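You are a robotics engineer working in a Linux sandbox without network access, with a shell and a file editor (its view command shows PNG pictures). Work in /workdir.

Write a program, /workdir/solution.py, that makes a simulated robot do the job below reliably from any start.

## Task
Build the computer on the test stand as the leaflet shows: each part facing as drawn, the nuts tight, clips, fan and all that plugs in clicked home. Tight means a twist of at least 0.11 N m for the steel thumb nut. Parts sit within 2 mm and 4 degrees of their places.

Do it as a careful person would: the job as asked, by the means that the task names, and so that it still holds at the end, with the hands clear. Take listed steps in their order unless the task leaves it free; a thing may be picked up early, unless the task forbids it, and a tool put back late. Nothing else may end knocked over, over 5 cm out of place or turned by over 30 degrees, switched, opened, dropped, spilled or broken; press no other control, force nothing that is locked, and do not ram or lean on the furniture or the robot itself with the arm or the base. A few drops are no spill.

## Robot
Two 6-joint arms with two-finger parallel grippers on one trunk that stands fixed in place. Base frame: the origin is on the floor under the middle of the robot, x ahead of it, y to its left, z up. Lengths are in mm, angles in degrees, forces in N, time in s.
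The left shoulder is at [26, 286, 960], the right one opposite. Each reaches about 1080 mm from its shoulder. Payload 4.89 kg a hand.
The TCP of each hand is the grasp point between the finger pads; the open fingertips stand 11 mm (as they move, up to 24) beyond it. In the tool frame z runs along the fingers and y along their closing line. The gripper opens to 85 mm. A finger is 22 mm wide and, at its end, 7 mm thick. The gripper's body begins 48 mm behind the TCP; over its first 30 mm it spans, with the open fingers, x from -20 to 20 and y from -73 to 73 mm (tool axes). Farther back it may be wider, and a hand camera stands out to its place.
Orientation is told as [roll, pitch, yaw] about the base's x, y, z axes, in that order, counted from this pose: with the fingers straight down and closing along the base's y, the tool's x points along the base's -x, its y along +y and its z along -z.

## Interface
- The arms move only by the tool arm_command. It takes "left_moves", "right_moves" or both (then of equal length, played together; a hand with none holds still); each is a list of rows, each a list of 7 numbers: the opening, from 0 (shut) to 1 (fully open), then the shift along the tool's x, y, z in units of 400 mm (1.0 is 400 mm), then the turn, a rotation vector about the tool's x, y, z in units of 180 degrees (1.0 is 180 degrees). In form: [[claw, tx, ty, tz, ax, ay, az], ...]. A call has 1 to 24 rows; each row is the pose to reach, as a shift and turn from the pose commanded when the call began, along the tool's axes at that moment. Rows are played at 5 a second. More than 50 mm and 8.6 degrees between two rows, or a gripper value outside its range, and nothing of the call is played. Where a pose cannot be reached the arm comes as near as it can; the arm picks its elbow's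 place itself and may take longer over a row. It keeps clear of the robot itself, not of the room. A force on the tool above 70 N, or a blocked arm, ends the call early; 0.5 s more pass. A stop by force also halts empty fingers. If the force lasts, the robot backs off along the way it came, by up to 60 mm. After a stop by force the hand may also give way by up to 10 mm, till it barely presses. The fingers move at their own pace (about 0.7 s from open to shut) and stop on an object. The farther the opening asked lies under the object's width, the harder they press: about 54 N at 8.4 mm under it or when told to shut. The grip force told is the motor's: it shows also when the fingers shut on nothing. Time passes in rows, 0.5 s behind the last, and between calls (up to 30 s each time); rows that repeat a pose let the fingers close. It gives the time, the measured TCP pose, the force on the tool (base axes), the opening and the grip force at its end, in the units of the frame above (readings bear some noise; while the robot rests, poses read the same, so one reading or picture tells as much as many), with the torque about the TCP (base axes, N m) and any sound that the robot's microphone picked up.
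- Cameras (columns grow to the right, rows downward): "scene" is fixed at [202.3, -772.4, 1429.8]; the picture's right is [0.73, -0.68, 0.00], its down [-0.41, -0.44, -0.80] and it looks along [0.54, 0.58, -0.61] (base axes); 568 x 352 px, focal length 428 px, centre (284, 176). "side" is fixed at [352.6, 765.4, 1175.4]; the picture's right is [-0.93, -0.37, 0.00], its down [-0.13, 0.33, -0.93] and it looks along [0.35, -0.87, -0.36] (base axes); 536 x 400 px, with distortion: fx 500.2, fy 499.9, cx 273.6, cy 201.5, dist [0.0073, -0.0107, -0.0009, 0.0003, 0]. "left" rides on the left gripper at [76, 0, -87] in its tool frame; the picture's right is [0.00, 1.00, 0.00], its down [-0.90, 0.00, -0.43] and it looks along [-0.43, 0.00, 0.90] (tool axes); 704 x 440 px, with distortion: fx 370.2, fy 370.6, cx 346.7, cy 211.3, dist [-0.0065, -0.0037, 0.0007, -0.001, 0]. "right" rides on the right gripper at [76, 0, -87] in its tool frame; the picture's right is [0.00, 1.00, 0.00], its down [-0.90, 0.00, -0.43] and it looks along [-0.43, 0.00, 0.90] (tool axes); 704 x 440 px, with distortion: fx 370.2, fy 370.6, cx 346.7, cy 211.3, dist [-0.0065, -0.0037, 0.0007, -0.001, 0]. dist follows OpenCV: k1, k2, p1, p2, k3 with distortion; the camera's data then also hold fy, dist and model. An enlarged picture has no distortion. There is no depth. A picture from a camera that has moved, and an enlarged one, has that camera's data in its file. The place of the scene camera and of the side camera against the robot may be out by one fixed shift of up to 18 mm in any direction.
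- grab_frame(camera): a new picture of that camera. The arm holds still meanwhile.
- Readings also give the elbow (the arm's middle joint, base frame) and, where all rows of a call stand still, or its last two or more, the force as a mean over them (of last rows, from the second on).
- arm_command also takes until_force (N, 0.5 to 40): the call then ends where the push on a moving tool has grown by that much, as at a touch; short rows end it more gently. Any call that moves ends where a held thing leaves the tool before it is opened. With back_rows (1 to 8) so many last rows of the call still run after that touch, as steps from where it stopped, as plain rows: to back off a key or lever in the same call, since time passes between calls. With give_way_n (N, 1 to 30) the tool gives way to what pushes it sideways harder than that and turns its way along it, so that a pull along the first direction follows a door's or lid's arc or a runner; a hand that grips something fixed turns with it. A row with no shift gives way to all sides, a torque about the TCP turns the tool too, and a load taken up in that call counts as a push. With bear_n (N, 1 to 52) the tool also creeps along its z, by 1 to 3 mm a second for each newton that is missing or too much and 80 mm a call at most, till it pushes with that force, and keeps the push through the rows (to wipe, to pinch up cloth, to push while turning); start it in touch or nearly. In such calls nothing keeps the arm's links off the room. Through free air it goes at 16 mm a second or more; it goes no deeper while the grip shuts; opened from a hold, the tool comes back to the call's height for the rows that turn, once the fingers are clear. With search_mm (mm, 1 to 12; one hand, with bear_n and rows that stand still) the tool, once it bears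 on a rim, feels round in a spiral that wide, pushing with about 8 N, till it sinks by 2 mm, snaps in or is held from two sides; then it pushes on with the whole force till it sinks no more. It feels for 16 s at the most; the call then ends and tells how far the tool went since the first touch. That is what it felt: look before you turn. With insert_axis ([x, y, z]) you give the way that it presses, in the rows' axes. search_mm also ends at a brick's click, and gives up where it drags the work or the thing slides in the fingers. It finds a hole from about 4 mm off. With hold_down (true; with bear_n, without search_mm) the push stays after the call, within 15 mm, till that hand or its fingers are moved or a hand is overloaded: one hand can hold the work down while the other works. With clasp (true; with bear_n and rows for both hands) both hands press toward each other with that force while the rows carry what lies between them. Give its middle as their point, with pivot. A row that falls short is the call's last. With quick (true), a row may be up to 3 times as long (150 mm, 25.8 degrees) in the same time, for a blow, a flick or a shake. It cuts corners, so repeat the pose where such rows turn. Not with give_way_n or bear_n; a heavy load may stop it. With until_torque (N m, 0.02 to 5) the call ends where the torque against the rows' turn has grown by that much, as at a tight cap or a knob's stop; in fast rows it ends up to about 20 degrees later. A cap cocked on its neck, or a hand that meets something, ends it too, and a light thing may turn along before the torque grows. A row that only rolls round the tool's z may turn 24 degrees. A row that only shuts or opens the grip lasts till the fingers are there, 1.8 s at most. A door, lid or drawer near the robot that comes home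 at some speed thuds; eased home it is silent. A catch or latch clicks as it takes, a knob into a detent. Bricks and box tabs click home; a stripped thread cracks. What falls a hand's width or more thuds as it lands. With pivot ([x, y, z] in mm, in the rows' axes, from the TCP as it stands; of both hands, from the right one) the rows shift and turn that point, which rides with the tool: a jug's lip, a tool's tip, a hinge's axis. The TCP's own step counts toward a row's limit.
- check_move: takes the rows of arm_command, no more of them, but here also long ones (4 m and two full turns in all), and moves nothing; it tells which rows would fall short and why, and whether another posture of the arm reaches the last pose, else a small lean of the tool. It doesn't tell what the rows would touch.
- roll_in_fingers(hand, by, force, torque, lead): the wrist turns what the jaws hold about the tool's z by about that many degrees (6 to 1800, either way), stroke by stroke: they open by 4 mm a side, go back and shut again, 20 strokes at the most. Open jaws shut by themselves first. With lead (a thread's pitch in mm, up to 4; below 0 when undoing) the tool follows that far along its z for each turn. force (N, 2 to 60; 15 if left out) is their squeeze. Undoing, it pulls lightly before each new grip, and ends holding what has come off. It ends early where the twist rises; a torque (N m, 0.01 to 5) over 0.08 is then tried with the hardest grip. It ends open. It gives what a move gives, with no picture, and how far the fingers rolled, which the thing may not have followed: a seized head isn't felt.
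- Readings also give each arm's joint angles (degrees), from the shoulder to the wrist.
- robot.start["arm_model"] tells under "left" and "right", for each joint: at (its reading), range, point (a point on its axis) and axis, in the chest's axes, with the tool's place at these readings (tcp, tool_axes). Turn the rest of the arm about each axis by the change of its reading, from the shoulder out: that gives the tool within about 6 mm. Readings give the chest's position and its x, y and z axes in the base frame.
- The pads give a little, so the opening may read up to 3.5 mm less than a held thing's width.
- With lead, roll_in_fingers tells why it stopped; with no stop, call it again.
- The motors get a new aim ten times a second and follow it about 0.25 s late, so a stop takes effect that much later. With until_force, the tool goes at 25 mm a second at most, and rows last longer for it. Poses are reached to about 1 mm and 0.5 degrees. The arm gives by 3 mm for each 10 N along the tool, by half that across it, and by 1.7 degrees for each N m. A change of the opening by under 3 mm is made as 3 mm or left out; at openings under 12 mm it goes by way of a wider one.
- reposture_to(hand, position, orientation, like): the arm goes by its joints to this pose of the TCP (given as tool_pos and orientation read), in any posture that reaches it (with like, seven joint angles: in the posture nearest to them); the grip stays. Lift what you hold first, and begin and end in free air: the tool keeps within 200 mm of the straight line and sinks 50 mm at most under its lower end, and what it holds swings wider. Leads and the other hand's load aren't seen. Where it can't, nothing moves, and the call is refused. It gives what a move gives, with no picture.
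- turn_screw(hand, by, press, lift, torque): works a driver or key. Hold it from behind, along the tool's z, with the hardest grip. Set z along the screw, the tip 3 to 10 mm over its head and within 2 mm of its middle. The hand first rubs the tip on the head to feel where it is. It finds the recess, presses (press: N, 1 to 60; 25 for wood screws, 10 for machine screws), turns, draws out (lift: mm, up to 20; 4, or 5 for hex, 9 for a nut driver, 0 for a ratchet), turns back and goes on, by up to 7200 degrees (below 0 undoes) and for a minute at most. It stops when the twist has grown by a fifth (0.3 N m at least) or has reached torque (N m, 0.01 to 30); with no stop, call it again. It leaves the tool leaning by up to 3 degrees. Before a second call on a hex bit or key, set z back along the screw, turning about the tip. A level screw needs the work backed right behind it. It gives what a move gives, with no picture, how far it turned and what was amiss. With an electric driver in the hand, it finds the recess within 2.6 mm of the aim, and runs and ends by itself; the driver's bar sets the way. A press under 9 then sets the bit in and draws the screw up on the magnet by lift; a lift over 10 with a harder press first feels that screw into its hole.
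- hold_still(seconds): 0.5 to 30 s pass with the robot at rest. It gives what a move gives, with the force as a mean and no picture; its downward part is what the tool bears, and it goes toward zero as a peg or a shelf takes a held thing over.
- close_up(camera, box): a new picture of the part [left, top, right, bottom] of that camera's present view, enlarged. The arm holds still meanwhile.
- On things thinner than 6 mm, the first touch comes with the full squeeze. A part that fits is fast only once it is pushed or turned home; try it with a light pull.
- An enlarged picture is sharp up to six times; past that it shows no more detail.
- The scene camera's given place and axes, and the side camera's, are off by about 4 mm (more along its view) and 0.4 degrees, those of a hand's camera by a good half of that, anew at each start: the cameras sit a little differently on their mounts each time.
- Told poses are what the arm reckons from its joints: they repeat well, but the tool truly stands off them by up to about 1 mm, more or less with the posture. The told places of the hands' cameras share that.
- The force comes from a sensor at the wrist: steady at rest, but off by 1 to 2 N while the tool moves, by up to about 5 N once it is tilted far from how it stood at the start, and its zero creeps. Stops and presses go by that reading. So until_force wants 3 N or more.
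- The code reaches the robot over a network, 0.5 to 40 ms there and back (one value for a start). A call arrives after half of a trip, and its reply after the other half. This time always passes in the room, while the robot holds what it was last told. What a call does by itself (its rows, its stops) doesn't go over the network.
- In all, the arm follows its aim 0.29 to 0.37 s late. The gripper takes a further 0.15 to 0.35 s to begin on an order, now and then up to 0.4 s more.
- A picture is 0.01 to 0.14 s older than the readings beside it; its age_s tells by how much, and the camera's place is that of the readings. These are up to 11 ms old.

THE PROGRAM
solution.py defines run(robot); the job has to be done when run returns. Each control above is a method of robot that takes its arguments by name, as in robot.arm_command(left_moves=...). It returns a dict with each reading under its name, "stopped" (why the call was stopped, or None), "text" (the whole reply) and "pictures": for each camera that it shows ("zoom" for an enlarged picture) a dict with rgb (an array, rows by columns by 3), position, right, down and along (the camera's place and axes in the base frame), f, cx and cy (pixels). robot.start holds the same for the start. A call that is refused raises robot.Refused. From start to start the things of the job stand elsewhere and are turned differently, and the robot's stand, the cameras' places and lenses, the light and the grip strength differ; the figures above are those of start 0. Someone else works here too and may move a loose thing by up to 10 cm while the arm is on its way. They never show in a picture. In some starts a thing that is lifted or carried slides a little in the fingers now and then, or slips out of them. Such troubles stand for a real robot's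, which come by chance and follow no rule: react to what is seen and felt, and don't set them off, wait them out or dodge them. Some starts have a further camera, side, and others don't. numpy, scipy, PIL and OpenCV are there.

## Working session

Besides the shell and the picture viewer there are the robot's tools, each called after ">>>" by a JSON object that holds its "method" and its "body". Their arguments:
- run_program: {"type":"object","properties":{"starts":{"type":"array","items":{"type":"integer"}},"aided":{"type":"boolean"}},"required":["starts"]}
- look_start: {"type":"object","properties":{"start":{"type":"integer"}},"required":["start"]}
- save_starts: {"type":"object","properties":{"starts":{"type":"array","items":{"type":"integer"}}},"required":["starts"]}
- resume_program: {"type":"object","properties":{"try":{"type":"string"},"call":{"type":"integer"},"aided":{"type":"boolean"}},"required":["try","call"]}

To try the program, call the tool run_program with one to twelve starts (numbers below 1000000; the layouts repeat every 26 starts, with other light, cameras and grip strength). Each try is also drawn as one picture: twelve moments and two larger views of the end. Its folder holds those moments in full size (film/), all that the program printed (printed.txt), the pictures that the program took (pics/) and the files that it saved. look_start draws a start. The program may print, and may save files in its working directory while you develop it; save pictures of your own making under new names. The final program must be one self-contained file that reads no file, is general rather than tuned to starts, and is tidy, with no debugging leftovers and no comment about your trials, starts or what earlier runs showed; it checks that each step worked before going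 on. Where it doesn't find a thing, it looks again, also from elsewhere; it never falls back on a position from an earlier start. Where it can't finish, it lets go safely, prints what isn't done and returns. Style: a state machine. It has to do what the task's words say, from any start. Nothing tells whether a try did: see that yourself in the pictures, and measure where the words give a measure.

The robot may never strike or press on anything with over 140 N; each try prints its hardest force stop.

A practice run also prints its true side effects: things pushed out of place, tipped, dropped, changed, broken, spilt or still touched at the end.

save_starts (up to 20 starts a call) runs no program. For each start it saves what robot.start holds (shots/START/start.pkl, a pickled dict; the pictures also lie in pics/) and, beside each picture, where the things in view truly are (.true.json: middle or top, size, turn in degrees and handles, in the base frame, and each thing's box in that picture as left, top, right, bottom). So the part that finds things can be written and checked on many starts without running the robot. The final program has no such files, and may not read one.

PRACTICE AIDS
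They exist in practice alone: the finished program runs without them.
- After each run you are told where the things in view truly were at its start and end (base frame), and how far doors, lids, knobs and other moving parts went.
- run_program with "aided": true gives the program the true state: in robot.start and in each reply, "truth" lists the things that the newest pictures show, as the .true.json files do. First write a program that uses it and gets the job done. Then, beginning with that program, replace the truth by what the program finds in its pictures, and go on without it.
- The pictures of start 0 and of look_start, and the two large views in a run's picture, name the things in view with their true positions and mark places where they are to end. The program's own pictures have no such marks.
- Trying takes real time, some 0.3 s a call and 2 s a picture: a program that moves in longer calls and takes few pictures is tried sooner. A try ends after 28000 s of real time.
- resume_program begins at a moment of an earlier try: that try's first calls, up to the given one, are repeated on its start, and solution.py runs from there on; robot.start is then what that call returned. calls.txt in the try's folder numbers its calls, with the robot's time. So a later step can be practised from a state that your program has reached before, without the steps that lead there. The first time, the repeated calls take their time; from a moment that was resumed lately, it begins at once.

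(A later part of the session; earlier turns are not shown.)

```bash
cd /workdir; cat src/p_job.py
```

```text
# ----------------------------------------------------------------------------
# The job, as a state machine.
# ----------------------------------------------------------------------------

MOST_SETBACKS = 24
MOST_INSERTIONS = 4

# Ever wider searches of the whole bench: the views' tilt and turn, and the shift of their places.
SEARCHES = [(22, 60, 50), (22, -60, -50), (38, 0, 75)]


class State(enum.Enum):
    CALIBRATE = enum.auto()
    SURVEY = enum.auto()
    CHOOSE = enum.auto()
    SEARCH = enum.auto()
    LOCATE = enum.auto()
    NUDGE = enum.auto()
    PICK = enum.auto()
    CARRY = enum.auto()
    PASS_OVER = enum.auto()
    PUT_DOWN = enum.auto()
    INSERT = enum.auto()
    PRESS = enum.auto()
    TIGHTEN = enum.auto()
    CHECK = enum.auto()
    RECOVER = enum.auto()
    FINISH = enum.auto()
    DONE = enum.auto()


class Job:
    """Goes through the leaflet's steps.  Each state is the method of its name and gives the next state."""

    def __init__(self, robot):
        self.robot = robot
        self.arms = [Arm(robot, "left"), Arm(robot, "right")]
        self.crew = self.scene = None
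        self.step = 0
        self.thing = self.way = self.hint = None
        self.aside = self.clicked = False
        self.setbacks = self.searches = self.insertions = self.presses = 0

    def run(self, state=State.CALIBRATE):
        while state is not State.DONE:
            try:
                state = getattr(self, state.name.lower())()
            except (Trouble, self.robot.Refused) as trouble:
                print(f"{state.name.lower()}: {trouble}")
                self.setbacks += 1
                state = State.DONE if state is State.FINISH else State.FINISH if self.setbacks > MOST_SETBACKS else State.RECOVER

    @property
    def kind(self):
        return STEPS[self.step][0]

    @property
    def base(self):
        """What the present step's part goes onto."""
        return self.scene.stand if self.kind is BOARD else self.scene.of_kind(BOARD)[0]

    @property
    def seat(self):
        return self.base.pose @ STEPS[self.step][1]

    def _found_again(self, thing):
        """Whether a close look confirms a thing; the longer the search, the less is asked.  A doubtful thing gets two grasps."""
        spent = thing.score < SURE and len(thing.failed_grasps) >= 2
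        return not spent and self.crew.locate(thing, CRISP - 0.06 * self.searches)

    def _lose(self, thing, place):
        """Forget a thing that is not where it was thought to be, and look for it round a place."""
        self.scene.things.remove(thing)
        if thing.score < SURE:
            self.scene.false_sightings.append((thing.kind, thing.centre))
        self.thing, self.hint = None, place
        return State.SEARCH

    def _unseat(self):
        """Take the part that failed in its seat for a loose thing again."""
        self.thing.seat, self.thing.exact, self.presses = None, False, 0
        raise Trouble(f"the {self.kind.name} is not in its seat")

    def calibrate(self):
        stand = look_for_stand(self.arms, vec(-40, -5, 30) + 12 * (self.setbacks % 3 - 1) * bool(self.setbacks))
        if stand is None:
            raise Trouble("the test stand is not in sight")
        self.scene = Scene(stand)
        crew = Crew(self.arms, self.scene)
        crew.calibrate_cameras()
        self.crew = crew
        return State.SURVEY

    def survey(self):
        middle = self.scene.stand.pose[:3, 3] + 10 * EZ
        sights = self.crew.survey(0, 0, 0) + self.crew.sweep([middle], 30, 0, 255)
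        self.scene.discover(sights, [BOARD] + FIXTURES + PARTS[1:])
        self.scene.discover(sights, PARTS, True)
        self.scene.find_pedestal(sights)
        return State.CHOOSE

    def choose(self):
        """Pick the thing to deal with: all parts have to be known, and the seat free, before the mainboard covers the stand."""
        if self.step == len(STEPS) or self.setbacks > MOST_SETBACKS:
            return State.FINISH
        loose = [thing for thing in self.scene.things if thing.loose]
        wanted = PARTS if self.kind is BOARD and self.searches < 2 else [self.kind]
        parts = [thing for thing in loose if thing.kind is self.kind]
        doubtful = [thing for thing in loose if thing.score < SURE and not thing.exact and thing.kind in wanted]
        if doubtful:
            self.thing = doubtful[0]
            return State.CHOOSE if self._found_again(self.thing) else self._lose(self.thing, self.thing.centre)
        if not parts or (wanted is PARTS and any(self.scene.missing(kind) for kind in PARTS)):
            return State.SEARCH
        part = min(parts, key=lambda thing: length(thing.centre - self.seat[:3, 3])
                   + 200 * (len(thing.failed_grasps) + thing.stuck + (thing.score < SURE)))
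        low, high = self.kind.shape.low - 14, self.kind.shape.high + 14
        floor = self.base.pose[2, 3] - self.seat[2, 3]
        room = Boxes.at([((low[0], high[0]), (low[1], high[1]), (floor + 1, high[2] + 40))], self.seat)
        self.thing = (self.scene.loose_in(room, part) + [part])[0]
        self.aside = self.thing is not part
        return State.LOCATE

    def search(self):
        """Look for missing things: round the last hint, else over the whole bench from ever new sides."""
        if self.hint is not None:
            place, self.hint = self.hint * (1, 1, 0) + (self.scene.level + 6) * EZ, None
            sights = self.crew.sweep([place], 18, 70, 290) + self.crew.sweep([place], 18, -70, 290)
        elif self.searches < len(SEARCHES):
            sights = self.crew.survey(*SEARCHES[self.searches])
            self.searches += 1
            self.scene.false_sightings.clear()
        else:
            print(f"no {self.kind.name} was found")
            return State.FINISH
        self.scene.discover(sights, FIXTURES + PARTS, True)
        return State.CHOOSE

    def locate(self):
        """Find the chosen thing exactly, and a way to take it up; what lies on it or too near goes aside first."""
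        thing, planner = self.thing, self.crew.planner
        if not self._found_again(thing):
            self.setbacks += thing.score >= SURE
            return self._lose(thing, thing.centre)
        cover = self.scene.lying_on(thing)
        if not cover:
            self.way = None if self.aside else planner.way_to_turn(thing) or planner.way_to_seat(thing, self.seat)
            self.way = self.way or planner.way_aside(thing)
            if self.way:
                return State.PICK if self.way.grasp else State.NUDGE
            thing.stuck = True
        self.setbacks += 1
        self.thing, self.aside = cover or self.scene.nearest_loose(thing), True
        if not self.thing or self.setbacks > MOST_SETBACKS:
            raise Trouble(f"no hand gets at the {thing.kind.name}")
        return State.LOCATE

    def nudge(self):
        self.setbacks += 1
        self.crew.nudge(self.way, self.thing)
        self.scene.unstick()
        return State.CHOOSE

    def pick(self):
        self.crew.pick(self.way)
        self.insertions = 0
        return State.CARRY

    def carry(self):
        """Decide where the held thing goes: into its seat, to the other hand, or down on the bench."""
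        arm, planner = self.crew.holder, self.crew.planner
        if self.aside or self.insertions >= MOST_INSERTIONS:
            self.way = planner.way_down(arm, arm.grasp, self.thing.pose, None if self.aside else self.seat)
        else:
            self.way = planner.way_on(arm, self.seat)
        if not self.way:
            raise Trouble(f"there is no free spot for the {self.thing.kind.name}")
        return State.INSERT if self.way.seats else State.PUT_DOWN if self.way.arm is arm else State.PASS_OVER

    def pass_over(self):
        self.insertions += 1
        self.crew.pass_over(self.way)
        self.insertions -= 1
        return State.CARRY

    def put_down(self):
        self.crew.put_down(self.way)
        self.setbacks += not self.aside
        self.scene.unstick()
        return State.CHOOSE

    def insert(self):
        self.insertions += 1
        self.hint = self.thing.centre if self.kind is BOARD else None
        self.clicked = self.crew.insert(self.way, self.base)
        self.thing.pose = self.thing.seat = self.seat
        return State.TIGHTEN if self.kind is NUT else State.CHECK

    def press(self):
        self.presses += 1
        self.clicked = self.crew.press(self.thing, self.base)
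        self.way = None
        return State.CHECK

    def tighten(self):
        self.presses += 1
        self.way = self.crew.tighten(self.thing, self.base)
        self.clicked = True
        return State.CHECK

    def check(self):
        """See that the part sits in its seat, from where the hand is and, in doubt, from two sides."""
        needs_click = (self.kind.clicks or self.kind is NUT) and not self.clicked
        for arm in (self.way.arm, None) if self.way else (None,):
            sideways, height, turn = self.crew.seat_error(self.thing, self.base, arm)
            home = sideways < 1.6 and height < (2.5 if self.clicked and self.kind.clicks else 1.2) and turn < 3
            if home:
                break
        if home and (not needs_click or (self.presses >= 2 and height < 0.5 and self.kind is not NUT)):
            print(f"{self.kind.name} fitted")
            self.step += 1
            self.thing = None
            self.setbacks = self.searches = self.presses = 0
            self.scene.unstick()
            return State.CHOOSE if self.hint is None else State.SEARCH
        latched_askew = self.kind.clicks and self.clicked and height < 1
        if sideways < 2.5 and turn < 10 and height < self.kind.entry and not latched_askew and self.presses < (6 if self.kind is NUT else 3):
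            return State.TIGHTEN if self.kind is NUT else State.PRESS
        return self._unseat()

    def recover(self):
        """Get the hands clear and find out what they hold."""
        if not self.crew:
            return State.CALIBRATE
        for arm in sorted(self.arms, key=lambda arm: bool(arm.grasp)):
            arm.aim = arm.pose
            if arm.grasp:
                arm.draw_back(EZ, 10 + arm.grasp.thing.kind.entry)
            elif arm.asked < FULL_OPENING:
                arm.let_go(min(max(arm.asked, arm.opening + 6), FULL_OPENING))
        arm = self.crew.holder
        if arm and self.crew.still_holds(arm):
            return State.CARRY
        if arm:
            place, arm.grasp = apply(arm.held_pose, self.thing.kind.shape.centre), None
            return self._lose(self.thing, place)
        if self.thing and self.thing.seat is not None:
            self.way, self.clicked = None, self.clicked and self.kind is not NUT
            return State.CHECK
        return State.CHOOSE if len(self.scene.things) > 2 else State.SURVEY

    def finish(self):
        """Lay down what is still held, take the hands clear and tell what is not done."""
        if self.step < len(STEPS):
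            print("not done: " + ", ".join(kind.name for kind, _ in STEPS[self.step:]))
        arm = self.crew and self.crew.holder
        if arm:
            self.crew.lay_off(arm)
        for arm in self.arms if self.crew else ():
            self.crew.park(arm)
        return State.DONE


def run(robot):
    Job(robot).run()
```

```bash
cd /workdir; cat src/i_scene.py
```

```text
# ----------------------------------------------------------------------------
# The scene: what is where.
# ----------------------------------------------------------------------------

# Boxes in the stand's frame: the benches, the wall, the leaflet's prop, and the neighbours' work on either side.
KEEP_OUT = [((-2000, 2000), (-262, 600), (-740, 0)), ((-2000, 2000), (322, 600), (0, 1200)),
            ((-215, 205), (160, 330), (0, 55)), ((-215, 205), (215, 330), (0, 150)),
            ((-1200, -535), (-230, 330), (0, 55)), ((-1200, -600), (120, 330), (0, 280)),
            ((-1250, -690), (-190, 330), (0, 420)), ((575, 1200), (-330, 100), (0, 45))]
BENCH_AREA = ((-530, 580), (-275, 300))
FREE_BENCH = ((-452, 462), (-240, 280), (0, 0))
SPOT_YAWS = 12
USUAL_BENCH_HEIGHT = 740.0
SURE, LIKELY, POSSIBLE = 0.42, 0.28, 0.2
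# The share of its edges that close views confirm of a thing that is really there.
CRISP = 0.46


class Thing:
    """A thing that was found; seat is its place once it is fitted, and stuck tells that no hand got at it."""

    def __init__(self, kind, placed, score=1.0):
        self.kind, self.pose, self.score = kind, placed, score
        self.seat, self.held, self.exact, self.stuck = None, False, False, False
        self.failed_grasps = []

    @property
    def centre(self):
        return apply(self.pose, self.kind.shape.centre)

    @property
    def body(self):
        return self.kind.shape, self.pose

    @property
    def loose(self):
        return bool(self.kind.grips) and self.seat is None and not self.held

    @property
    def movable(self):
        return self.loose and not self.stuck

    def boxes(self):
        return Boxes.at(self.kind.shape.hull, self.pose)


class Scene:
    """All that is known to be on the bench or in a hand, and the places at which a sighting proved false."""

    def __init__(self, stand):
        self.stand, self.leaflet = Thing(STAND, stand), Thing(LEAFLET, stand @ LEAFLET_BY_STAND)
        self.things = [self.stand, self.leaflet]
        self.false_sightings = []

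    @property
    def level(self):
        return self.stand.pose[2, 3]

    def local(self, points):
        return apply(inverse(self.stand.pose), points)

    def of_kind(self, kind):
        return [thing for thing in self.things if thing.kind is kind]

    def missing(self, kind, score=0.0):
        """How many of a kind are not known with at least that score."""
        return kind.count - sum(thing.score >= score for thing in self.of_kind(kind))

    def near(self, point, gap, but=None):
        """The things, not in a hand, that may come within a gap of a point."""
        return [thing for thing in self.things
                if thing is not but and not thing.held and length(thing.centre - point) < gap + thing.kind.shape.radius]

    def obstacles(self, but=()):
        return Boxes.joined([Boxes.at(KEEP_OUT, self.stand.pose)] + [t.boxes() for t in self.things if t not in but and not t.held])

    def occluders(self, kind, placed, but=None):
        return [thing.body for thing in self.near(apply(placed, kind.shape.centre), kind.shape.radius + 15, but)]

    def plausible(self, kind, placed, but=None):
        """Whether a pose is on the bench or on something, and sunk neither into it nor into another thing."""
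        centre = apply(placed, kind.shape.centre)
        lowest = apply(placed, kind.shape.vertices)[:, 2].min() - self.level
        if not (self.on_bench(centre) and -5 < lowest < 85):
            return False
        near = self.near(centre, kind.shape.radius + 10, but)
        boxes = Boxes.at(kind.shape.hull, placed, 0)
        if lowest > 23 and all(thing is self.leaflet or boxes.gaps(thing.boxes(), 9)[0] >= 9 for thing in near):
            return False
        on_leaflet = apply(inverse(self.leaflet.pose), centre)
        if abs(on_leaflet[0]) < 205 and on_leaflet[2] < 1:
            return False
        points = apply(placed, kind.shape.inside) + 2.5 * EZ * bool(kind.grips)
        rivals = [thing for thing in near if kind in FIXTURES or thing.kind not in FIXTURES + [PEDESTAL]]
        return all(thing.kind.shape.holds(apply(inverse(thing.pose), points)).mean() < 0.15 for thing in rivals)

    def loose_in(self, boxes, but=None):
        """The loose things that reach into boxes, the highest first."""
        return sorted((thing for thing in self.things if thing.movable and thing is not but and thing.boxes().gaps(boxes, 1)[0] < 0),
                      key=lambda thing: -thing.centre[2])

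    def lying_on(self, thing):
        """The loose thing that would be lifted along with this one, if any."""
        def overlap(lifted, still):
            return -Boxes.at(lifted.kind.shape.hull, shifted(lifted.pose, EZ * vec(4, 9, 16)[:, None]), 0).gaps(still.boxes(), 1)[0]

        near = [other for other in self.near(thing.centre, thing.kind.shape.radius, thing) if other.movable]
        return next((other for other in near if overlap(thing, other) > max(1.5, overlap(other, thing) + 0.5)), None)

    def free_spots(self, thing, up, shoulders):
        """Poses, in rounds of SPOT_YAWS, in which a thing can lie with a direction of its own up, and their costs.

        Spots cost more where only one arm reaches them, and near the bench's edge for what may roll.
        """
        attitude = thing.kind.shape.resting(up)
        places, costs = self._places_on_rest(thing) if thing.kind is BOARD else self._free_places(thing, attitude)
        costs += sum(np.maximum(length((places - shoulder)[:, :2]) - 860, 0) / 12 for shoulder in shoulders)
        if thing.kind.turns == ROUND and abs(up[2]) < 0.5:
            costs += np.maximum(FREE_BENCH[1][0] + 50 - self.local(places)[:, 1], 0) / 8
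        best = []
        for k in np.argsort(costs)[:np.isfinite(costs).sum()]:
            if len(best) < 50 and np.sum(length(places[best] - places[k]) < 70) < (50 if thing.kind is BOARD else 8):
                best.append(k)
        spots = pose(places[best, None], self.stand.pose[:3, :3] @ yaws(SPOT_YAWS)) @ attitude
        spots, costs = spots.reshape(-1, 4, 4), np.repeat(costs[best], SPOT_YAWS)
        if thing.kind is BOARD:
            around = [Boxes.at(KEEP_OUT[1:], self.stand.pose)] + [t.boxes() for t in self.things if t.kind not in (BOARD, REST)]
            gaps = Boxes.at(BOARD.shape.hull[:2], spots).gaps(Boxes.joined(around), 6)
            costs += np.where(gaps > 1, 6 / np.maximum(gaps, 1), np.inf)
        return spots, costs

    def _places_on_rest(self, board):
        """Points on the board's rest, which is under where the board has lain unless it was seen, and their costs."""
        middle = next((rest.centre for rest in self.of_kind(REST)), board.centre)
        shifts = np.array([(x, y, 0) for x in range(-45, 46, 15) for y in range(-45, 46, 15)])
        return middle * (1, 1, 0) + (self.level + REST.shape.high[2]) * EZ + shifts, length(shifts) / 25

    def _free_places(self, thing, attitude):
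        """Points on the bench, the rack and the block, and their costs by the room that they leave round a thing."""
        radius = length(apply(attitude, thing.kind.shape.vertices)[:, :2]).max()
        places, rooms = [], []
        for ground in [None] + [holder for holder in self.things if holder.kind in (RACK, BLOCK)]:
            xs, ys, (_, top) = ground.kind.shape.spans[0] if ground else FREE_BENCH
            axes = [np.linspace(low + 0.8 * radius + 6, high - 0.8 * radius - 6, int((high - low) / 15)) for low, high in (xs, ys)]
            grid = apply((ground or self.stand).pose, list(itertools.product(*axes, [top])))
            around = [Boxes.at(KEEP_OUT[1:], self.stand.pose)] + [t.boxes() for t in self.things if t not in (thing, ground)]
            if ground and radius < 20:
                around.append(Boxes.at(ground.kind.shape.spans[1:], ground.pose))
            if not ground or 1.6 * radius + 12 < min(np.ptp(xs), np.ptp(ys)):
                places.append(grid)
                rooms.append(Boxes.at([((0, 0), (0, 0), (-top, 60))], pose(grid)).gaps(Boxes.joined(around), radius + 32) - radius)
        places, rooms = np.concatenate(places), np.concatenate(rooms)
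        costs = 80 / np.maximum(rooms, 1) + length(places - self.stand.pose[:3, 3]) / 200 + 20 * (length((places - thing.centre)[:, :2]) < 50)
        return places, np.where(rooms > 3, costs, np.inf)

    def meeting_places(self):
        """Points at which two hands may meet, and their costs: low over the bench is best."""
        places = np.array(list(itertools.product((-400, -290, -190, 0, 190, 290, 400), (-330, -195, -70), (75, 125, 190))))
        return apply(self.stand.pose, places), places[:, 2] / 80 + 4 * (places[:, 1] < BENCH_AREA[1][0]) + (places[:, 0] == 0)

    def covered(self, point, view):
        """Whether a view shows known parts round a point: they hide it, or their colours are what is seen there."""
        pixels, distances = view.project(point + 4.5 * direction(np.arange(0, 360, 60)))
        depth, owner, colour, normal = trace([thing.body for thing in self.near(point, 10) if thing.kind.grips], view, pixels)
        explained = colour_match(view.sample(pixels), expected_features(colour, normal)) > 0.55
        return np.mean((owner >= 0) & (explained | (depth < distances - 3))) > 0.6

    def on_bench(self, points):
        x, y, _ = np.moveaxis(self.local(points), -1, 0)
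        return (BENCH_AREA[0][0] < x) & (x < BENCH_AREA[0][1]) & (BENCH_AREA[1][0] < y) & (y < BENCH_AREA[1][1])

    def shows(self, view, points):
        """Which points are on the bench and not hidden from a view by the leaflet."""
        eye, ends = (apply(inverse(self.leaflet.pose), place) for place in (view.position, points))
        crossing = eye + (ends - eye) * eye[2] / (eye[2] - ends[..., 2:])
        hidden = (eye[2] * ends[..., 2] < 0) & (np.abs(crossing[..., 0]) < 208) & (crossing[..., 1] > 10)
        return self.on_bench(points) & ~hidden

    def _candidates(self, kinds, sights, all_ups):
        """Template matches on the bench and, for what may have fallen, on the mainboard."""
        found = candidates(kinds, sights, all_ups, self.shows)
        for board in self.of_kind(BOARD) * all_ups:
            radius = BOARD.shape.radius
            raised = [(view, apply(board.pose, 2 * EZ), radius) for view, middle, reach in sights if length(middle - board.centre) < reach + radius]
            on_board = candidates([kind for kind in kinds if kind in PARTS[1:]], raised, True,
                                  lambda view, points: np.all(np.abs(apply(inverse(board.pose), points)) < BOARD.shape.high + 5, -1))
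            found = {kind: matches + on_board.get(kind, []) for kind, matches in found.items()}
        return found

    def discover(self, sights, kinds, all_ups=False):
        """Look in the sights for the things of these kinds that are not known for sure."""
        views, kinds = [view for view, _, _ in sights], [kind for kind in kinds if self.missing(kind, SURE) > 0]
        for kind, matches in self._candidates(kinds, sights, all_ups).items():
            wanted, apart = self.missing(kind, SURE), max(0.3 * kind.shape.radius, 9)
            known = [thing.centre for thing in self.of_kind(kind) if thing.score >= SURE and not thing.held]
            known += [place for false_kind, place in self.false_sightings if false_kind is kind]
            found, tried = [thing for thing in self.of_kind(kind) if thing.score < SURE], []
            self.things = [thing for thing in self.things if thing not in found]
            matches.sort(key=lambda match: -match[0] * kind.likelihood(match[1])
                         * (0.4 if self.covered(apply(match[1], kind.shape.centre), match[2]) else 1))
            for _, start, view in matches:
                centre = apply(start, kind.shape.centre)
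                sure = [thing.centre for thing in found if thing.score >= SURE]
                if len(sure) >= wanted or len(tried) >= 3 * wanted + (16 if all_ups else 6):
                    break
                if any(length((centre - place)[:2]) < apart for place in known + sure):
                    continue
                if any(shift < 4 and turn < 15 for shift, turn in (distance(start, other) for other in tried)):
                    continue
                tried.append(start)
                chosen = [view] + best_views([v for v in views if v is not view], centre, 2 + 2 * (kind.cell > 2))
                score, placed = refine(kind, start, chosen, self.occluders(kind, start), 2.5 * kind.cell + 2)
                score *= 0.6 if kind.cell == 1 and self.covered(centre, view) else 1
                if score > POSSIBLE and self.plausible(kind, placed):
                    found.append(Thing(kind, nut_way_round(placed, EZ) if kind is NUT else placed, score))
            for thing in sorted(found, key=lambda thing: -thing.score):
                if self.missing(kind) > 0 and self.plausible(kind, thing.pose):
                    self.things.append(thing)

    def relocate(self, thing, views, least):
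        """Fit a loose thing exactly to close views.  Tells whether it is there, with at least that share of its edges."""
        kind, others = thing.kind, self.occluders(thing.kind, thing.pose, thing)

        def fitted(start, reach, thorough):
            score, placed = refine(kind, start, views, others, reach, thorough)
            return score * self.plausible(kind, placed, thing), placed

        best = fitted(thing.pose, 7, True)
        if best[0] < 0.55:
            ground = thing.centre * (1, 1, 0) + EZ * max(apply(thing.pose, kind.shape.vertices)[:, 2].min(), self.level)
            matches = candidates([kind], [(view, ground, 12 + 0.5 * kind.shape.radius) for view in views], True)[kind]
            starts = [start for _, start, _ in matches[:4]] + [shifted(thing.pose, rise * EZ) for rise in (7, -7)]
            starts += [shifted(best[1], way * (2 + 2 * kind.cell) * axis) for axis in best[1][:3, :3].T for way in (1, -1)]
            starts += [spun(kind, best[1], rot(axis, lean)) for axis in (EX, EY, EZ) for lean in (18, -18) if abs(best[1][2, :3] @ axis) < 0.8]
            tries = [fitted(start, 2.5 * kind.cell + 2, False) for start in starts]
            for _, start in sorted(tries, key=lambda result: -result[0])[:2]:
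                best = max(best, fitted(start, 2, True), key=lambda result: result[0])
        score, placed = best
        edges = kind.faint * edge_quality(kind.shape, placed, views, others, budget=200, tolerance=0.5)[0]
        if score < POSSIBLE or edges < least:
            return False
        thing.score, thing.exact = max(score, SURE) if edges >= CRISP else LIKELY, True
        if kind is NUT:
            placed = nut_way_round(placed, thing.pose[:3, 2] + 0.1 * EZ)
        thing.pose = clip_way_round(placed, views) if kind is CLIP else placed
        return True

    def unstick(self):
        """Something has been taken away, so each thing deserves a new try."""
        for thing in self.things:
            thing.stuck = False

    def nearest_loose(self, thing):
        """The loose thing that lies nearest to a thing, if it is within a hand's width."""
        gaps = {other: other.boxes().gaps(thing.boxes(), 40)[0] for other in self.things if other.movable and other is not thing}
        return min((other for other in gaps if gaps[other] < 40), key=gaps.get, default=None)

    def find_pedestal(self, sights):
        """The processor's pedestal is under it if that lies high with nothing else to bear it; else it shows."""
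        for processor in self.of_kind(PROCESSOR):
            under = pose(processor.centre * (1, 1, 0) + self.level * EZ, rot(EZ, heading(processor.pose[:3, 0])))
            if processor.pose[2, 3] > self.level + 8 and self.plausible(PEDESTAL, under, processor):
                self.things.append(Thing(PEDESTAL, under))
        self.discover(sights, [PEDESTAL])

    def fit_leaflet(self, views):
        start = self.stand.pose @ LEAFLET_BY_STAND
        prior = start, stiffness((15, 5, 0.3), (0.3, 0.2, 2), self.stand.pose)
        self.leaflet.pose = fit_shape(LEAFLET.shape, start, views, 16, prior, budget=100, finest=2).pose


def find_stand(views):
    """The stand's pose in pictures from high above, or None."""
    sights = [(view, view.on_level(view.centre, USUAL_BENCH_HEIGHT), 420) for view in views]
    results = []
    for _, start, view in candidates([STAND], sights)[STAND][:5]:
        chosen = [view] + best_views([v for v in views if v is not view], start[:3, 3], 2)
        placed = fit_shape(STAND.shape, start, chosen, 16, (start, stiffness(30, (0.3, 0.3, 10))), budget=200, finest=3).pose
        results.append((judge(STAND, placed, chosen, ()), placed))
    score, placed = max(results, key=lambda result: result[0], default=(0, None))
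    return placed if score > POSSIBLE else None


def bench_gain(views, stand=None):
    """The gains that make the commonest greyish colour, round the stand if that is known, the bench's grey."""
    places = [(x, y, 0) for x in range(-400, 400, 12) for y in range(-240, 110, 12) if x < -135 or y < -125]
    colours = []
    for view in views:
        pixels = np.mgrid[:view.width:9, :view.height:9].reshape(2, -1).T if stand is None else view.project(apply(stand, places))[0]
        pixels = pixels[view.holds(pixels) & ~view.behind_fingers(pixels)].astype(int)
        colours.append(cv2.blur(view.rgb, (5, 5))[pixels[:, 1], pixels[:, 0]])
    colours = np.concatenate(colours).astype(float)
    colours = colours[::1 + len(colours) // 800]
    features = colour_features(colours) * (0.4, 1, 1)
    alike = length(features[:, None] - features) < 0.05
    greyish = length(features[:, 1:]) < 0.3
    return np.float32(BENCH / np.median(colours[alike[(alike.sum(1) * greyish).argmax()]], axis=0))
```

```bash
cd /workdir; cat src/n_crew.py src/j_arm.py
```

```text
# ----------------------------------------------------------------------------
# Both arms in the scene: getting about and looking.
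# ----------------------------------------------------------------------------

# Changes to a wished view's tilt, azimuth and range, the smallest first.
WISH_CHANGES = sorted(itertools.product((0, 14, -14, 27, 40), (0, 20, -20, 40, -40, 65, -65, 95, -95), (0, 70, 160, 300)),
                      key=lambda change: abs(change[0]) / 14 + abs(change[1]) / 30 + change[2] / 70)
SURVEY_PLACES = [(x, y) for k, x in enumerate(range(-450, 451, 150)) for y in (-175, -5, 165)[::1 - 2 * (k % 2)]
                 if y < 100 or abs(x) > 160]
SIGHT_RADIUS = 125.0
VIEW_GAP, VIEW_HEIGHT = 18.0, 48.0


def look_for_stand(arms, swings):
    """Draw both arms back and find the stand from high above.  Gives its rough pose, or None."""
    def swing(arm, angle):
        arm.arrive(arm.kinematics.forward(postures_between(arm.kinematics, arm.posture, home_posture(angle))), FULL_OPENING)

    views = []
    for arm in arms:
        swing(arm, HOME_SWING)
    for arm in arms:
        own = []
        for angle in swings:
            swing(arm, angle)
            own.append(arm.look())
        swing(arm, HOME_SWING)
        arm.gain[:] = 1.25 * bench_gain(own)
        views += own
    return find_stand(views)


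class Lookout:
    """Moves the arms through free air, one at a time, and finds things with their cameras."""

    def __init__(self, arms, scene):
        self.arms, self.scene, self.planner = arms, scene, Planner(scene, arms)
        self.other = self.planner.other

    def nearest_arm(self, point):
        return min(self.arms, key=lambda arm: length(arm.kinematics.base - point) + 1e4 * bool(arm.grasp))

    def _in_the_way(self, arm):
        other = self.other(arm)
        return Boxes.joined([self.scene.obstacles(), other.boxes(other.posture, other.opening, other.grasp)])

    def _fly(self, arm, goal, opening):
        rows = find_route(arm, goal, arm.opening if opening is None else opening, self._in_the_way(arm), self.scene.level)
        if rows:
            later = arm.asked if opening is None else opening
            arm.arrive(rows, np.where(np.arange(len(rows)) < len(rows) // 2, min(arm.asked, later), later))
        return bool(rows)

    def park(self, arm):
        """Send an empty hand home."""
        home = arm.kinematics.forward(home_posture())
        if not arm.grasp and distance(arm.aim, home)[0] > 20:
            self._fly(arm, home, FULL_OPENING)

    def travel(self, arm, goal, opening=None):
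        """Bring a hand to a pose, with the other arm out of its way."""
        self.park(self.other(arm))
        if not self._fly(arm, goal, opening):
            raise Trouble(f"there is no clear way for the {arm.name} arm")

    def observe(self, arm, point, half, wish, targets=None, but=None):
        """A picture of a point from as near a wished (tilt, azimuth, range) as reach and a clear sight allow, or None."""
        other = self.other(arm)
        self.park(other)
        eyes = [eye_at(point, *vec(*wish) + change) for change in WISH_CHANGES if wish[0] + change[0] < 72]
        screens = Boxes.joined([other.boxes(other.posture, other.opening)]
                               + [thing.boxes() for thing in self.scene.things if thing is not but and not thing.held])
        obstacles = Boxes.joined([self._in_the_way(arm), Boxes.at([(*BENCH_AREA, (0, VIEW_HEIGHT - VIEW_GAP))], self.scene.stand.pose)])

        @functools.cache
        def hidden(k):
            return np.mean(sight_lines(eyes[k], [point] if targets is None else targets).gaps(screens, 1) < 0)

        def roomy_viewpoints():
            for least, most in ((-1, 0.15), (0.15, 0.6), (0.6, 1)):
                for k, eye in enumerate(eyes):
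                    tools = viewpoints(arm, eye, point)[:8] if least < hidden(k) <= most else []
                    if len(tools):
                        yield from tools[arm.boxes(arm.kinematics.solve(tools), FULL_OPENING).gaps(obstacles, VIEW_GAP) >= VIEW_GAP][:2]

        for tool in itertools.islice(roomy_viewpoints(), 10):
            if self._fly(arm, tool, FULL_OPENING):
                return arm.look(point, half)
        return None

    def calibrate_cameras(self):
        """Find each camera's mount and colour balance, and with them the exact poses of stand and leaflet."""
        stand, found = self.scene.stand, []
        for arm in self.arms:
            self.park(self.other(arm))
            pad_views = []
            for opening in (70, 25):
                arm.set_opening(opening)
                pad_views.append(arm.look(apply(arm.pose, 5 * EZ), max(22, 0.42 * opening)))
            middle = stand.pose[:3, 3] + 10 * EZ
            toward = heading(arm.kinematics.base - middle)
            views = [self.observe(arm, middle, None, (32, toward + turn, 300), but=stand) for turn in (-65, 0, 65)]
            views = [view for view in views if view]
            if not views:
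                raise Trouble(f"the {arm.name} camera cannot get a view of the stand")
            arm.gain[:] = bench_gain(views, stand.pose)
            for view in views:
                view.gain = arm.gain
            rough = fit_shape(STAND.shape, stand.pose, views, 30, finest=4).pose
            found.append((calibrate(arm, pad_views, views, rough, (8, 5, 3, 2, 1.2, 0.8)), views))
        ranges = [np.mean([length(view.position - middle) for view in views]) for _, views in found]
        mean = blend(found[0][0], found[1][0], ranges[0] ** 4 / (ranges[0] ** 4 + ranges[1] ** 4))
        stand.pose = pose(mean[:3, 3], rot(EZ, heading(mean[:3, 0])))
        self.scene.fit_leaflet(found[0][1] + found[1][1])

    def sweep(self, places, tilt, turn, range_mm):
        """Pictures of places, from a side that is turned from the robot's, as sights for Scene.discover."""
        sights = []
        for place in sorted(places, key=lambda place: self.nearest_arm(place).name):
            arm = self.nearest_arm(place)
            view = self.observe(arm, place, None, (tilt, heading(arm.kinematics.base - place) + turn, range_mm), [place + 45 * EZ])
            if view:
                sights.append((view, place, SIGHT_RADIUS * range_mm / 255))
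        return sights

    def survey(self, tilt, turn, shift):
        """Sights of the whole bench."""
        return self.sweep(apply(self.scene.stand.pose, [(x + shift, y, 6) for x, y in SURVEY_PLACES]), tilt, turn, 255)

    def close_views(self, thing):
        """Two enlarged pictures of a thing; a lying clip is seen from one of its ends."""
        arm, shape = self.nearest_arm(thing.centre), thing.kind.shape
        toward = arm.kinematics.base - thing.centre
        tilt, azimuth, apart = 28, heading(toward), 55
        if thing.kind is CLIP and abs(thing.pose[2, 2]) < 0.7:
            tilt, azimuth, apart = 45, heading(thing.pose[:3, 2] * np.sign(thing.pose[:3, 2] @ toward)), 28
        corners = apply(thing.pose, shape.corners)
        targets = 0.8 * corners[np.argsort(corners[:, 2])[4:]] + 0.2 * thing.centre + 3 * EZ
        views = [self.observe(arm, thing.centre, shape.radius + 30, (tilt, azimuth + turn, 190 + 0.6 * shape.radius), targets, thing)
                 for turn in (-apart, apart)]
        return [view for view in views if view]

    def locate(self, thing, least):
        """Find a loose thing exactly, and those of its near neighbours that show well.  Tells whether it is there."""
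        views = self.close_views(thing)
        if not views or not self.scene.relocate(thing, views, least):
            return False
        for other in self.scene.near(thing.centre, thing.kind.shape.radius + 15, thing):
            if other.loose and not other.exact and other.boxes().gaps(thing.boxes(), 22)[0] < 22 and len(best_views(views, other.centre)) > 1:
                self.scene.relocate(other, views, 0.6)
        return True

    def register(self, view, base, point, held=()):
        """Correct a view's place by the stand or the board as it shows round a point.  Gives the correction."""
        radius = 75 if base.kind is BOARD else 200
        others = list(held) + [thing.body for thing in self.scene.near(point, radius, base) if thing.kind.grips]
        seen = fit_shape(base.kind.shape, base.pose, [view], 3, (base.pose, stiffness(1.5, 0.4)), others, (point, radius)).pose
        correction = base.pose @ inverse(seen)
        view.camera, view.blockers = correction @ view.camera, [(shape, correction @ placed) for shape, placed in view.blockers]
        return correction


# ----------------------------------------------------------------------------
# One arm with its hand and camera.
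# ----------------------------------------------------------------------------

FULL_OPENING = 85.0
JOINT_MARGIN = 3.0
ROWS_A_CALL = 24
APPROACH = 40.0


class Trouble(Exception):
    """A step did not work; the state machine looks again and tries anew."""


def camera_pose(picture):
    axes = np.column_stack([picture["right"], picture["down"], picture["along"]])
    return pose(picture["position"], Rotation.from_matrix(axes).as_matrix())


class Grasp:
    """How a hand holds a thing: the thing's pose in the tool's frame, and the width between the pads."""

    def __init__(self, thing, hold, width, exact=True):
        self.thing, self.hold, self.width, self.exact = thing, hold, width, exact


class Arm:
    """Keeps the commanded pose (aim), the last readings, the camera's calibration and the hand's grasp."""

    def __init__(self, robot, name):
        start = robot.start
        self.robot, self.name = robot, name
        self.kinematics = Kinematics(start["arm_model"][name], pose(start["chest position"], np.array(start["chest axes"]).T))
        self._read(start)
        self.aim, self.asked = self.pose, min(self.opening, FULL_OPENING)
        picture = start["pictures"][name]
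        self.told_mount = self.mount = inverse(self.pose) @ camera_pose(picture)
        self.focal, self.centre = picture["f"], vec(picture["cx"], picture["cy"])
        self.size = vec(*picture["rgb"].shape[1::-1])
        self.gain = np.ones(3, np.float32)
        self.grasp = None
        self.snaps = 0

    def _read(self, reply):
        angles = Rotation.from_euler("xyz", reply[self.name + "_orientation"], degrees=True)
        self.pose = pose(reply[self.name + "_tool_pos"], angles.as_matrix() @ FINGERS_DOWN)
        self.force = vec(*reply[self.name + "_ft_force"])
        self.opening = reply[self.name + "_opening"]

    @property
    def posture(self):
        return self.kinematics.solve(self.aim)

    @property
    def held_pose(self):
        return self.pose @ self.grasp.hold

    def reaches(self, tools):
        return self.kinematics.ease(tools) >= JOINT_MARGIN

    def boxes(self, postures, opening, grasp=None):
        """Boxes round arm, hand and what a grasp holds, tagged by posture."""
        postures = np.reshape(postures, (-1, 6))
        tools = self.kinematics.forward(postures)
        groups = [link_boxes(self.kinematics, postures), Boxes.at(finger_spans(opening) + body_spans(opening), tools)]
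        return Boxes.joined(groups + ([Boxes.at(grasp.thing.kind.shape.hull, tools @ grasp.hold)] if grasp else []))

    def fingers(self):
        """The fingers as they stand, as bodies that may hide things."""
        return [(pad_shape(self.opening), self.pose), (finger_shape(self.opening), self.pose)]

    def hand(self):
        """The same with knuckles and palm, as the other camera sees them."""
        return self.fingers() + [(Shape([box(*spans, FINGER_GREY) for spans in body_spans(self.opening)[:3]]), self.pose)]

    def play(self, poses, openings=None, **options):
        """Go through poses, one a row, with one opening for all or one for each.  Gives the reason of a stop."""
        openings = np.clip(np.broadcast_to(self.asked if openings is None else openings, len(poses)), 0, FULL_OPENING)
        for first in range(0, len(poses), ROWS_A_CALL):
            piece = slice(first, first + ROWS_A_CALL)
            steps = inverse(self.aim) @ np.array(poses[piece])
            turns = Rotation.from_matrix(steps[:, :3, :3]).as_rotvec(degrees=True)
            rows = np.column_stack([openings[piece] / FULL_OPENING, steps[:, :3, 3] / 400, turns / 180])
            reply = self.robot.arm_command(**{self.name + "_moves": rows.tolist()}, **options)
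            self._read(reply)
            self.asked = float(openings[piece][-1])
            self.snaps += "snap" in reply["text"] or "click" in reply["text"]
            if reply["stopped"]:
                self.aim = self._aim_at_stop(reply["stopped"], [self.aim, *poses[piece]])
                return reply["stopped"]
            last = poses[piece][-1]
            self.aim = pose(last[:3, 3], rot_from_vector(rot_vector(last)))
        return None

    def _aim_at_stop(self, reason, poses):
        """The commanded pose after a stop: the measured one, or as far along the row's line as the tool got."""
        row = re.search(r"row (\d+).*row's line", reason)
        for end in range(int(row[1]) if row else 0, 0, -1):
            way = poses[end][:3, 3] - poses[end - 1][:3, 3]
            if length(way) > 0.1:
                aim = shifted(poses[end], unit(way) * ((self.pose[:3, 3] - poses[end][:3, 3]) @ unit(way)))
                return aim if max(distance(aim, self.pose)) < 1 else self.pose
        return self.pose

    def follow(self, poses, openings=None):
        """Go through poses where nothing should stop the arm."""
        stop = self.play(poses, openings)
        if stop:
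            raise Trouble(f"the {self.name} arm was stopped: {stop}")

    def arrive(self, poses, openings=None):
        """Go through poses in free air and come to rest at the last."""
        openings = np.broadcast_to(self.asked if openings is None else openings, len(poses))
        self.follow(list(poses) + [poses[-1]] * 2, np.r_[openings, openings[-1], openings[-1]])
        shift, turn = distance(self.pose, self.aim)
        if shift > 0.75 or turn > 0.45:
            self.aim = self.pose
        if shift > 16 or turn > 6:
            raise Trouble(f"the {self.name} arm fell short")

    def go(self, goal, step=15.0, opening=None):
        """Go straight to a pose."""
        self.arrive(line_of_poses(self.aim, goal, step, 6), opening)

    def settle(self, goal):
        """Go straight to a pose, as exactly as the arm's steps allow."""
        for _ in range(3):
            self.go(goal, 10)
            if self.aim is not self.pose:
                return
        if max(distance(self.pose, goal)) > 4:
            raise Trouble(f"the {self.name} arm does not settle")

    def feel(self, goal, force, step=4.0):
        """Go straight toward a pose until the push has grown by a force.  Tells whether it touched."""
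        return self.play(line_of_poses(self.aim, goal, step, 2) + [goal], until_force=force) is not None

    def set_opening(self, opening):
        self.follow([self.aim] * 4, opening)

    def grips(self, width, exact=True):
        """Whether the fingers stand as they would on a thing of that width; one that lay askew may have turned."""
        return (width if exact else 0.7 * width) - 5 < self.opening < width + 2.5

    def let_go(self, opening):
        """Open the fingers and draw them back."""
        if self.grasp:
            thing = self.grasp.thing
            thing.pose, thing.held, thing.exact, self.grasp = self.held_pose, False, False, None
        self.set_opening(opening)
        self.draw_back(-self.aim[:3, 2], APPROACH)

    def draw_back(self, way, most):
        """Go along a direction by up to so many mm, as far as the arm reaches."""
        steps = shifted(self.aim, way * np.arange(1.0, most + 1)[:, None])
        reached = np.logical_and.accumulate(self.kinematics.ease(steps) > 1)
        if reached.any():
            goal = steps[reached][-1]
            first = blend(self.aim, goal, 0.1)
            self.follow([first] + line_of_poses(first, goal, 8, 6) + [goal] * 2)

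    def bearing(self, tool, point, force):
        """The aim with which the arm, giving at wrist and shoulder, stays at a pose while it bears on a point with a force."""
        along, shoulder = tool[:3, 2], self.kinematics.base
        at_wrist, at_shoulder = (np.cross(point - pivot, force) / 1000 for pivot in (tool[:3, 3], shoulder))
        aim = pose(tool[:3, 3] + 0.145 * (force + along * (force @ along)), rot_from_vector(1.7 * at_wrist) @ tool[:3, :3])
        return turned(aim, unit(at_shoulder), 0.023 * length(at_shoulder), shoulder)

    def look(self, point=None, half=None):
        """An undistorted picture: the whole view, or enlarged to about half (mm) above and below a point."""
        low, extent = vec(0, 0), self.size
        if half is not None:
            local = apply(inverse(self.pose @ self.mount), point)
            depth = max(local[2], 30.0)
            extent = self.size * float(np.clip(2 * self.focal * half / depth / self.size[1], 1 / 6, 1))
            low = np.clip(self.centre + self.focal * local[:2] / depth - extent / 2, 0, self.size - extent)
        corners = [int(round(v)) for v in (*low, *(low + extent))]
        picture = self.robot.close_up(camera=self.name, box=corners)["pictures"]["zoom"]
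        self.pose = camera_pose(picture) @ inverse(self.told_mount)
        view = View(picture["rgb"], picture["f"], (picture["cx"], picture["cy"]), self.pose @ self.mount, self.gain)
        view.tool, view.blockers = self.pose, self.fingers()
        return view
```

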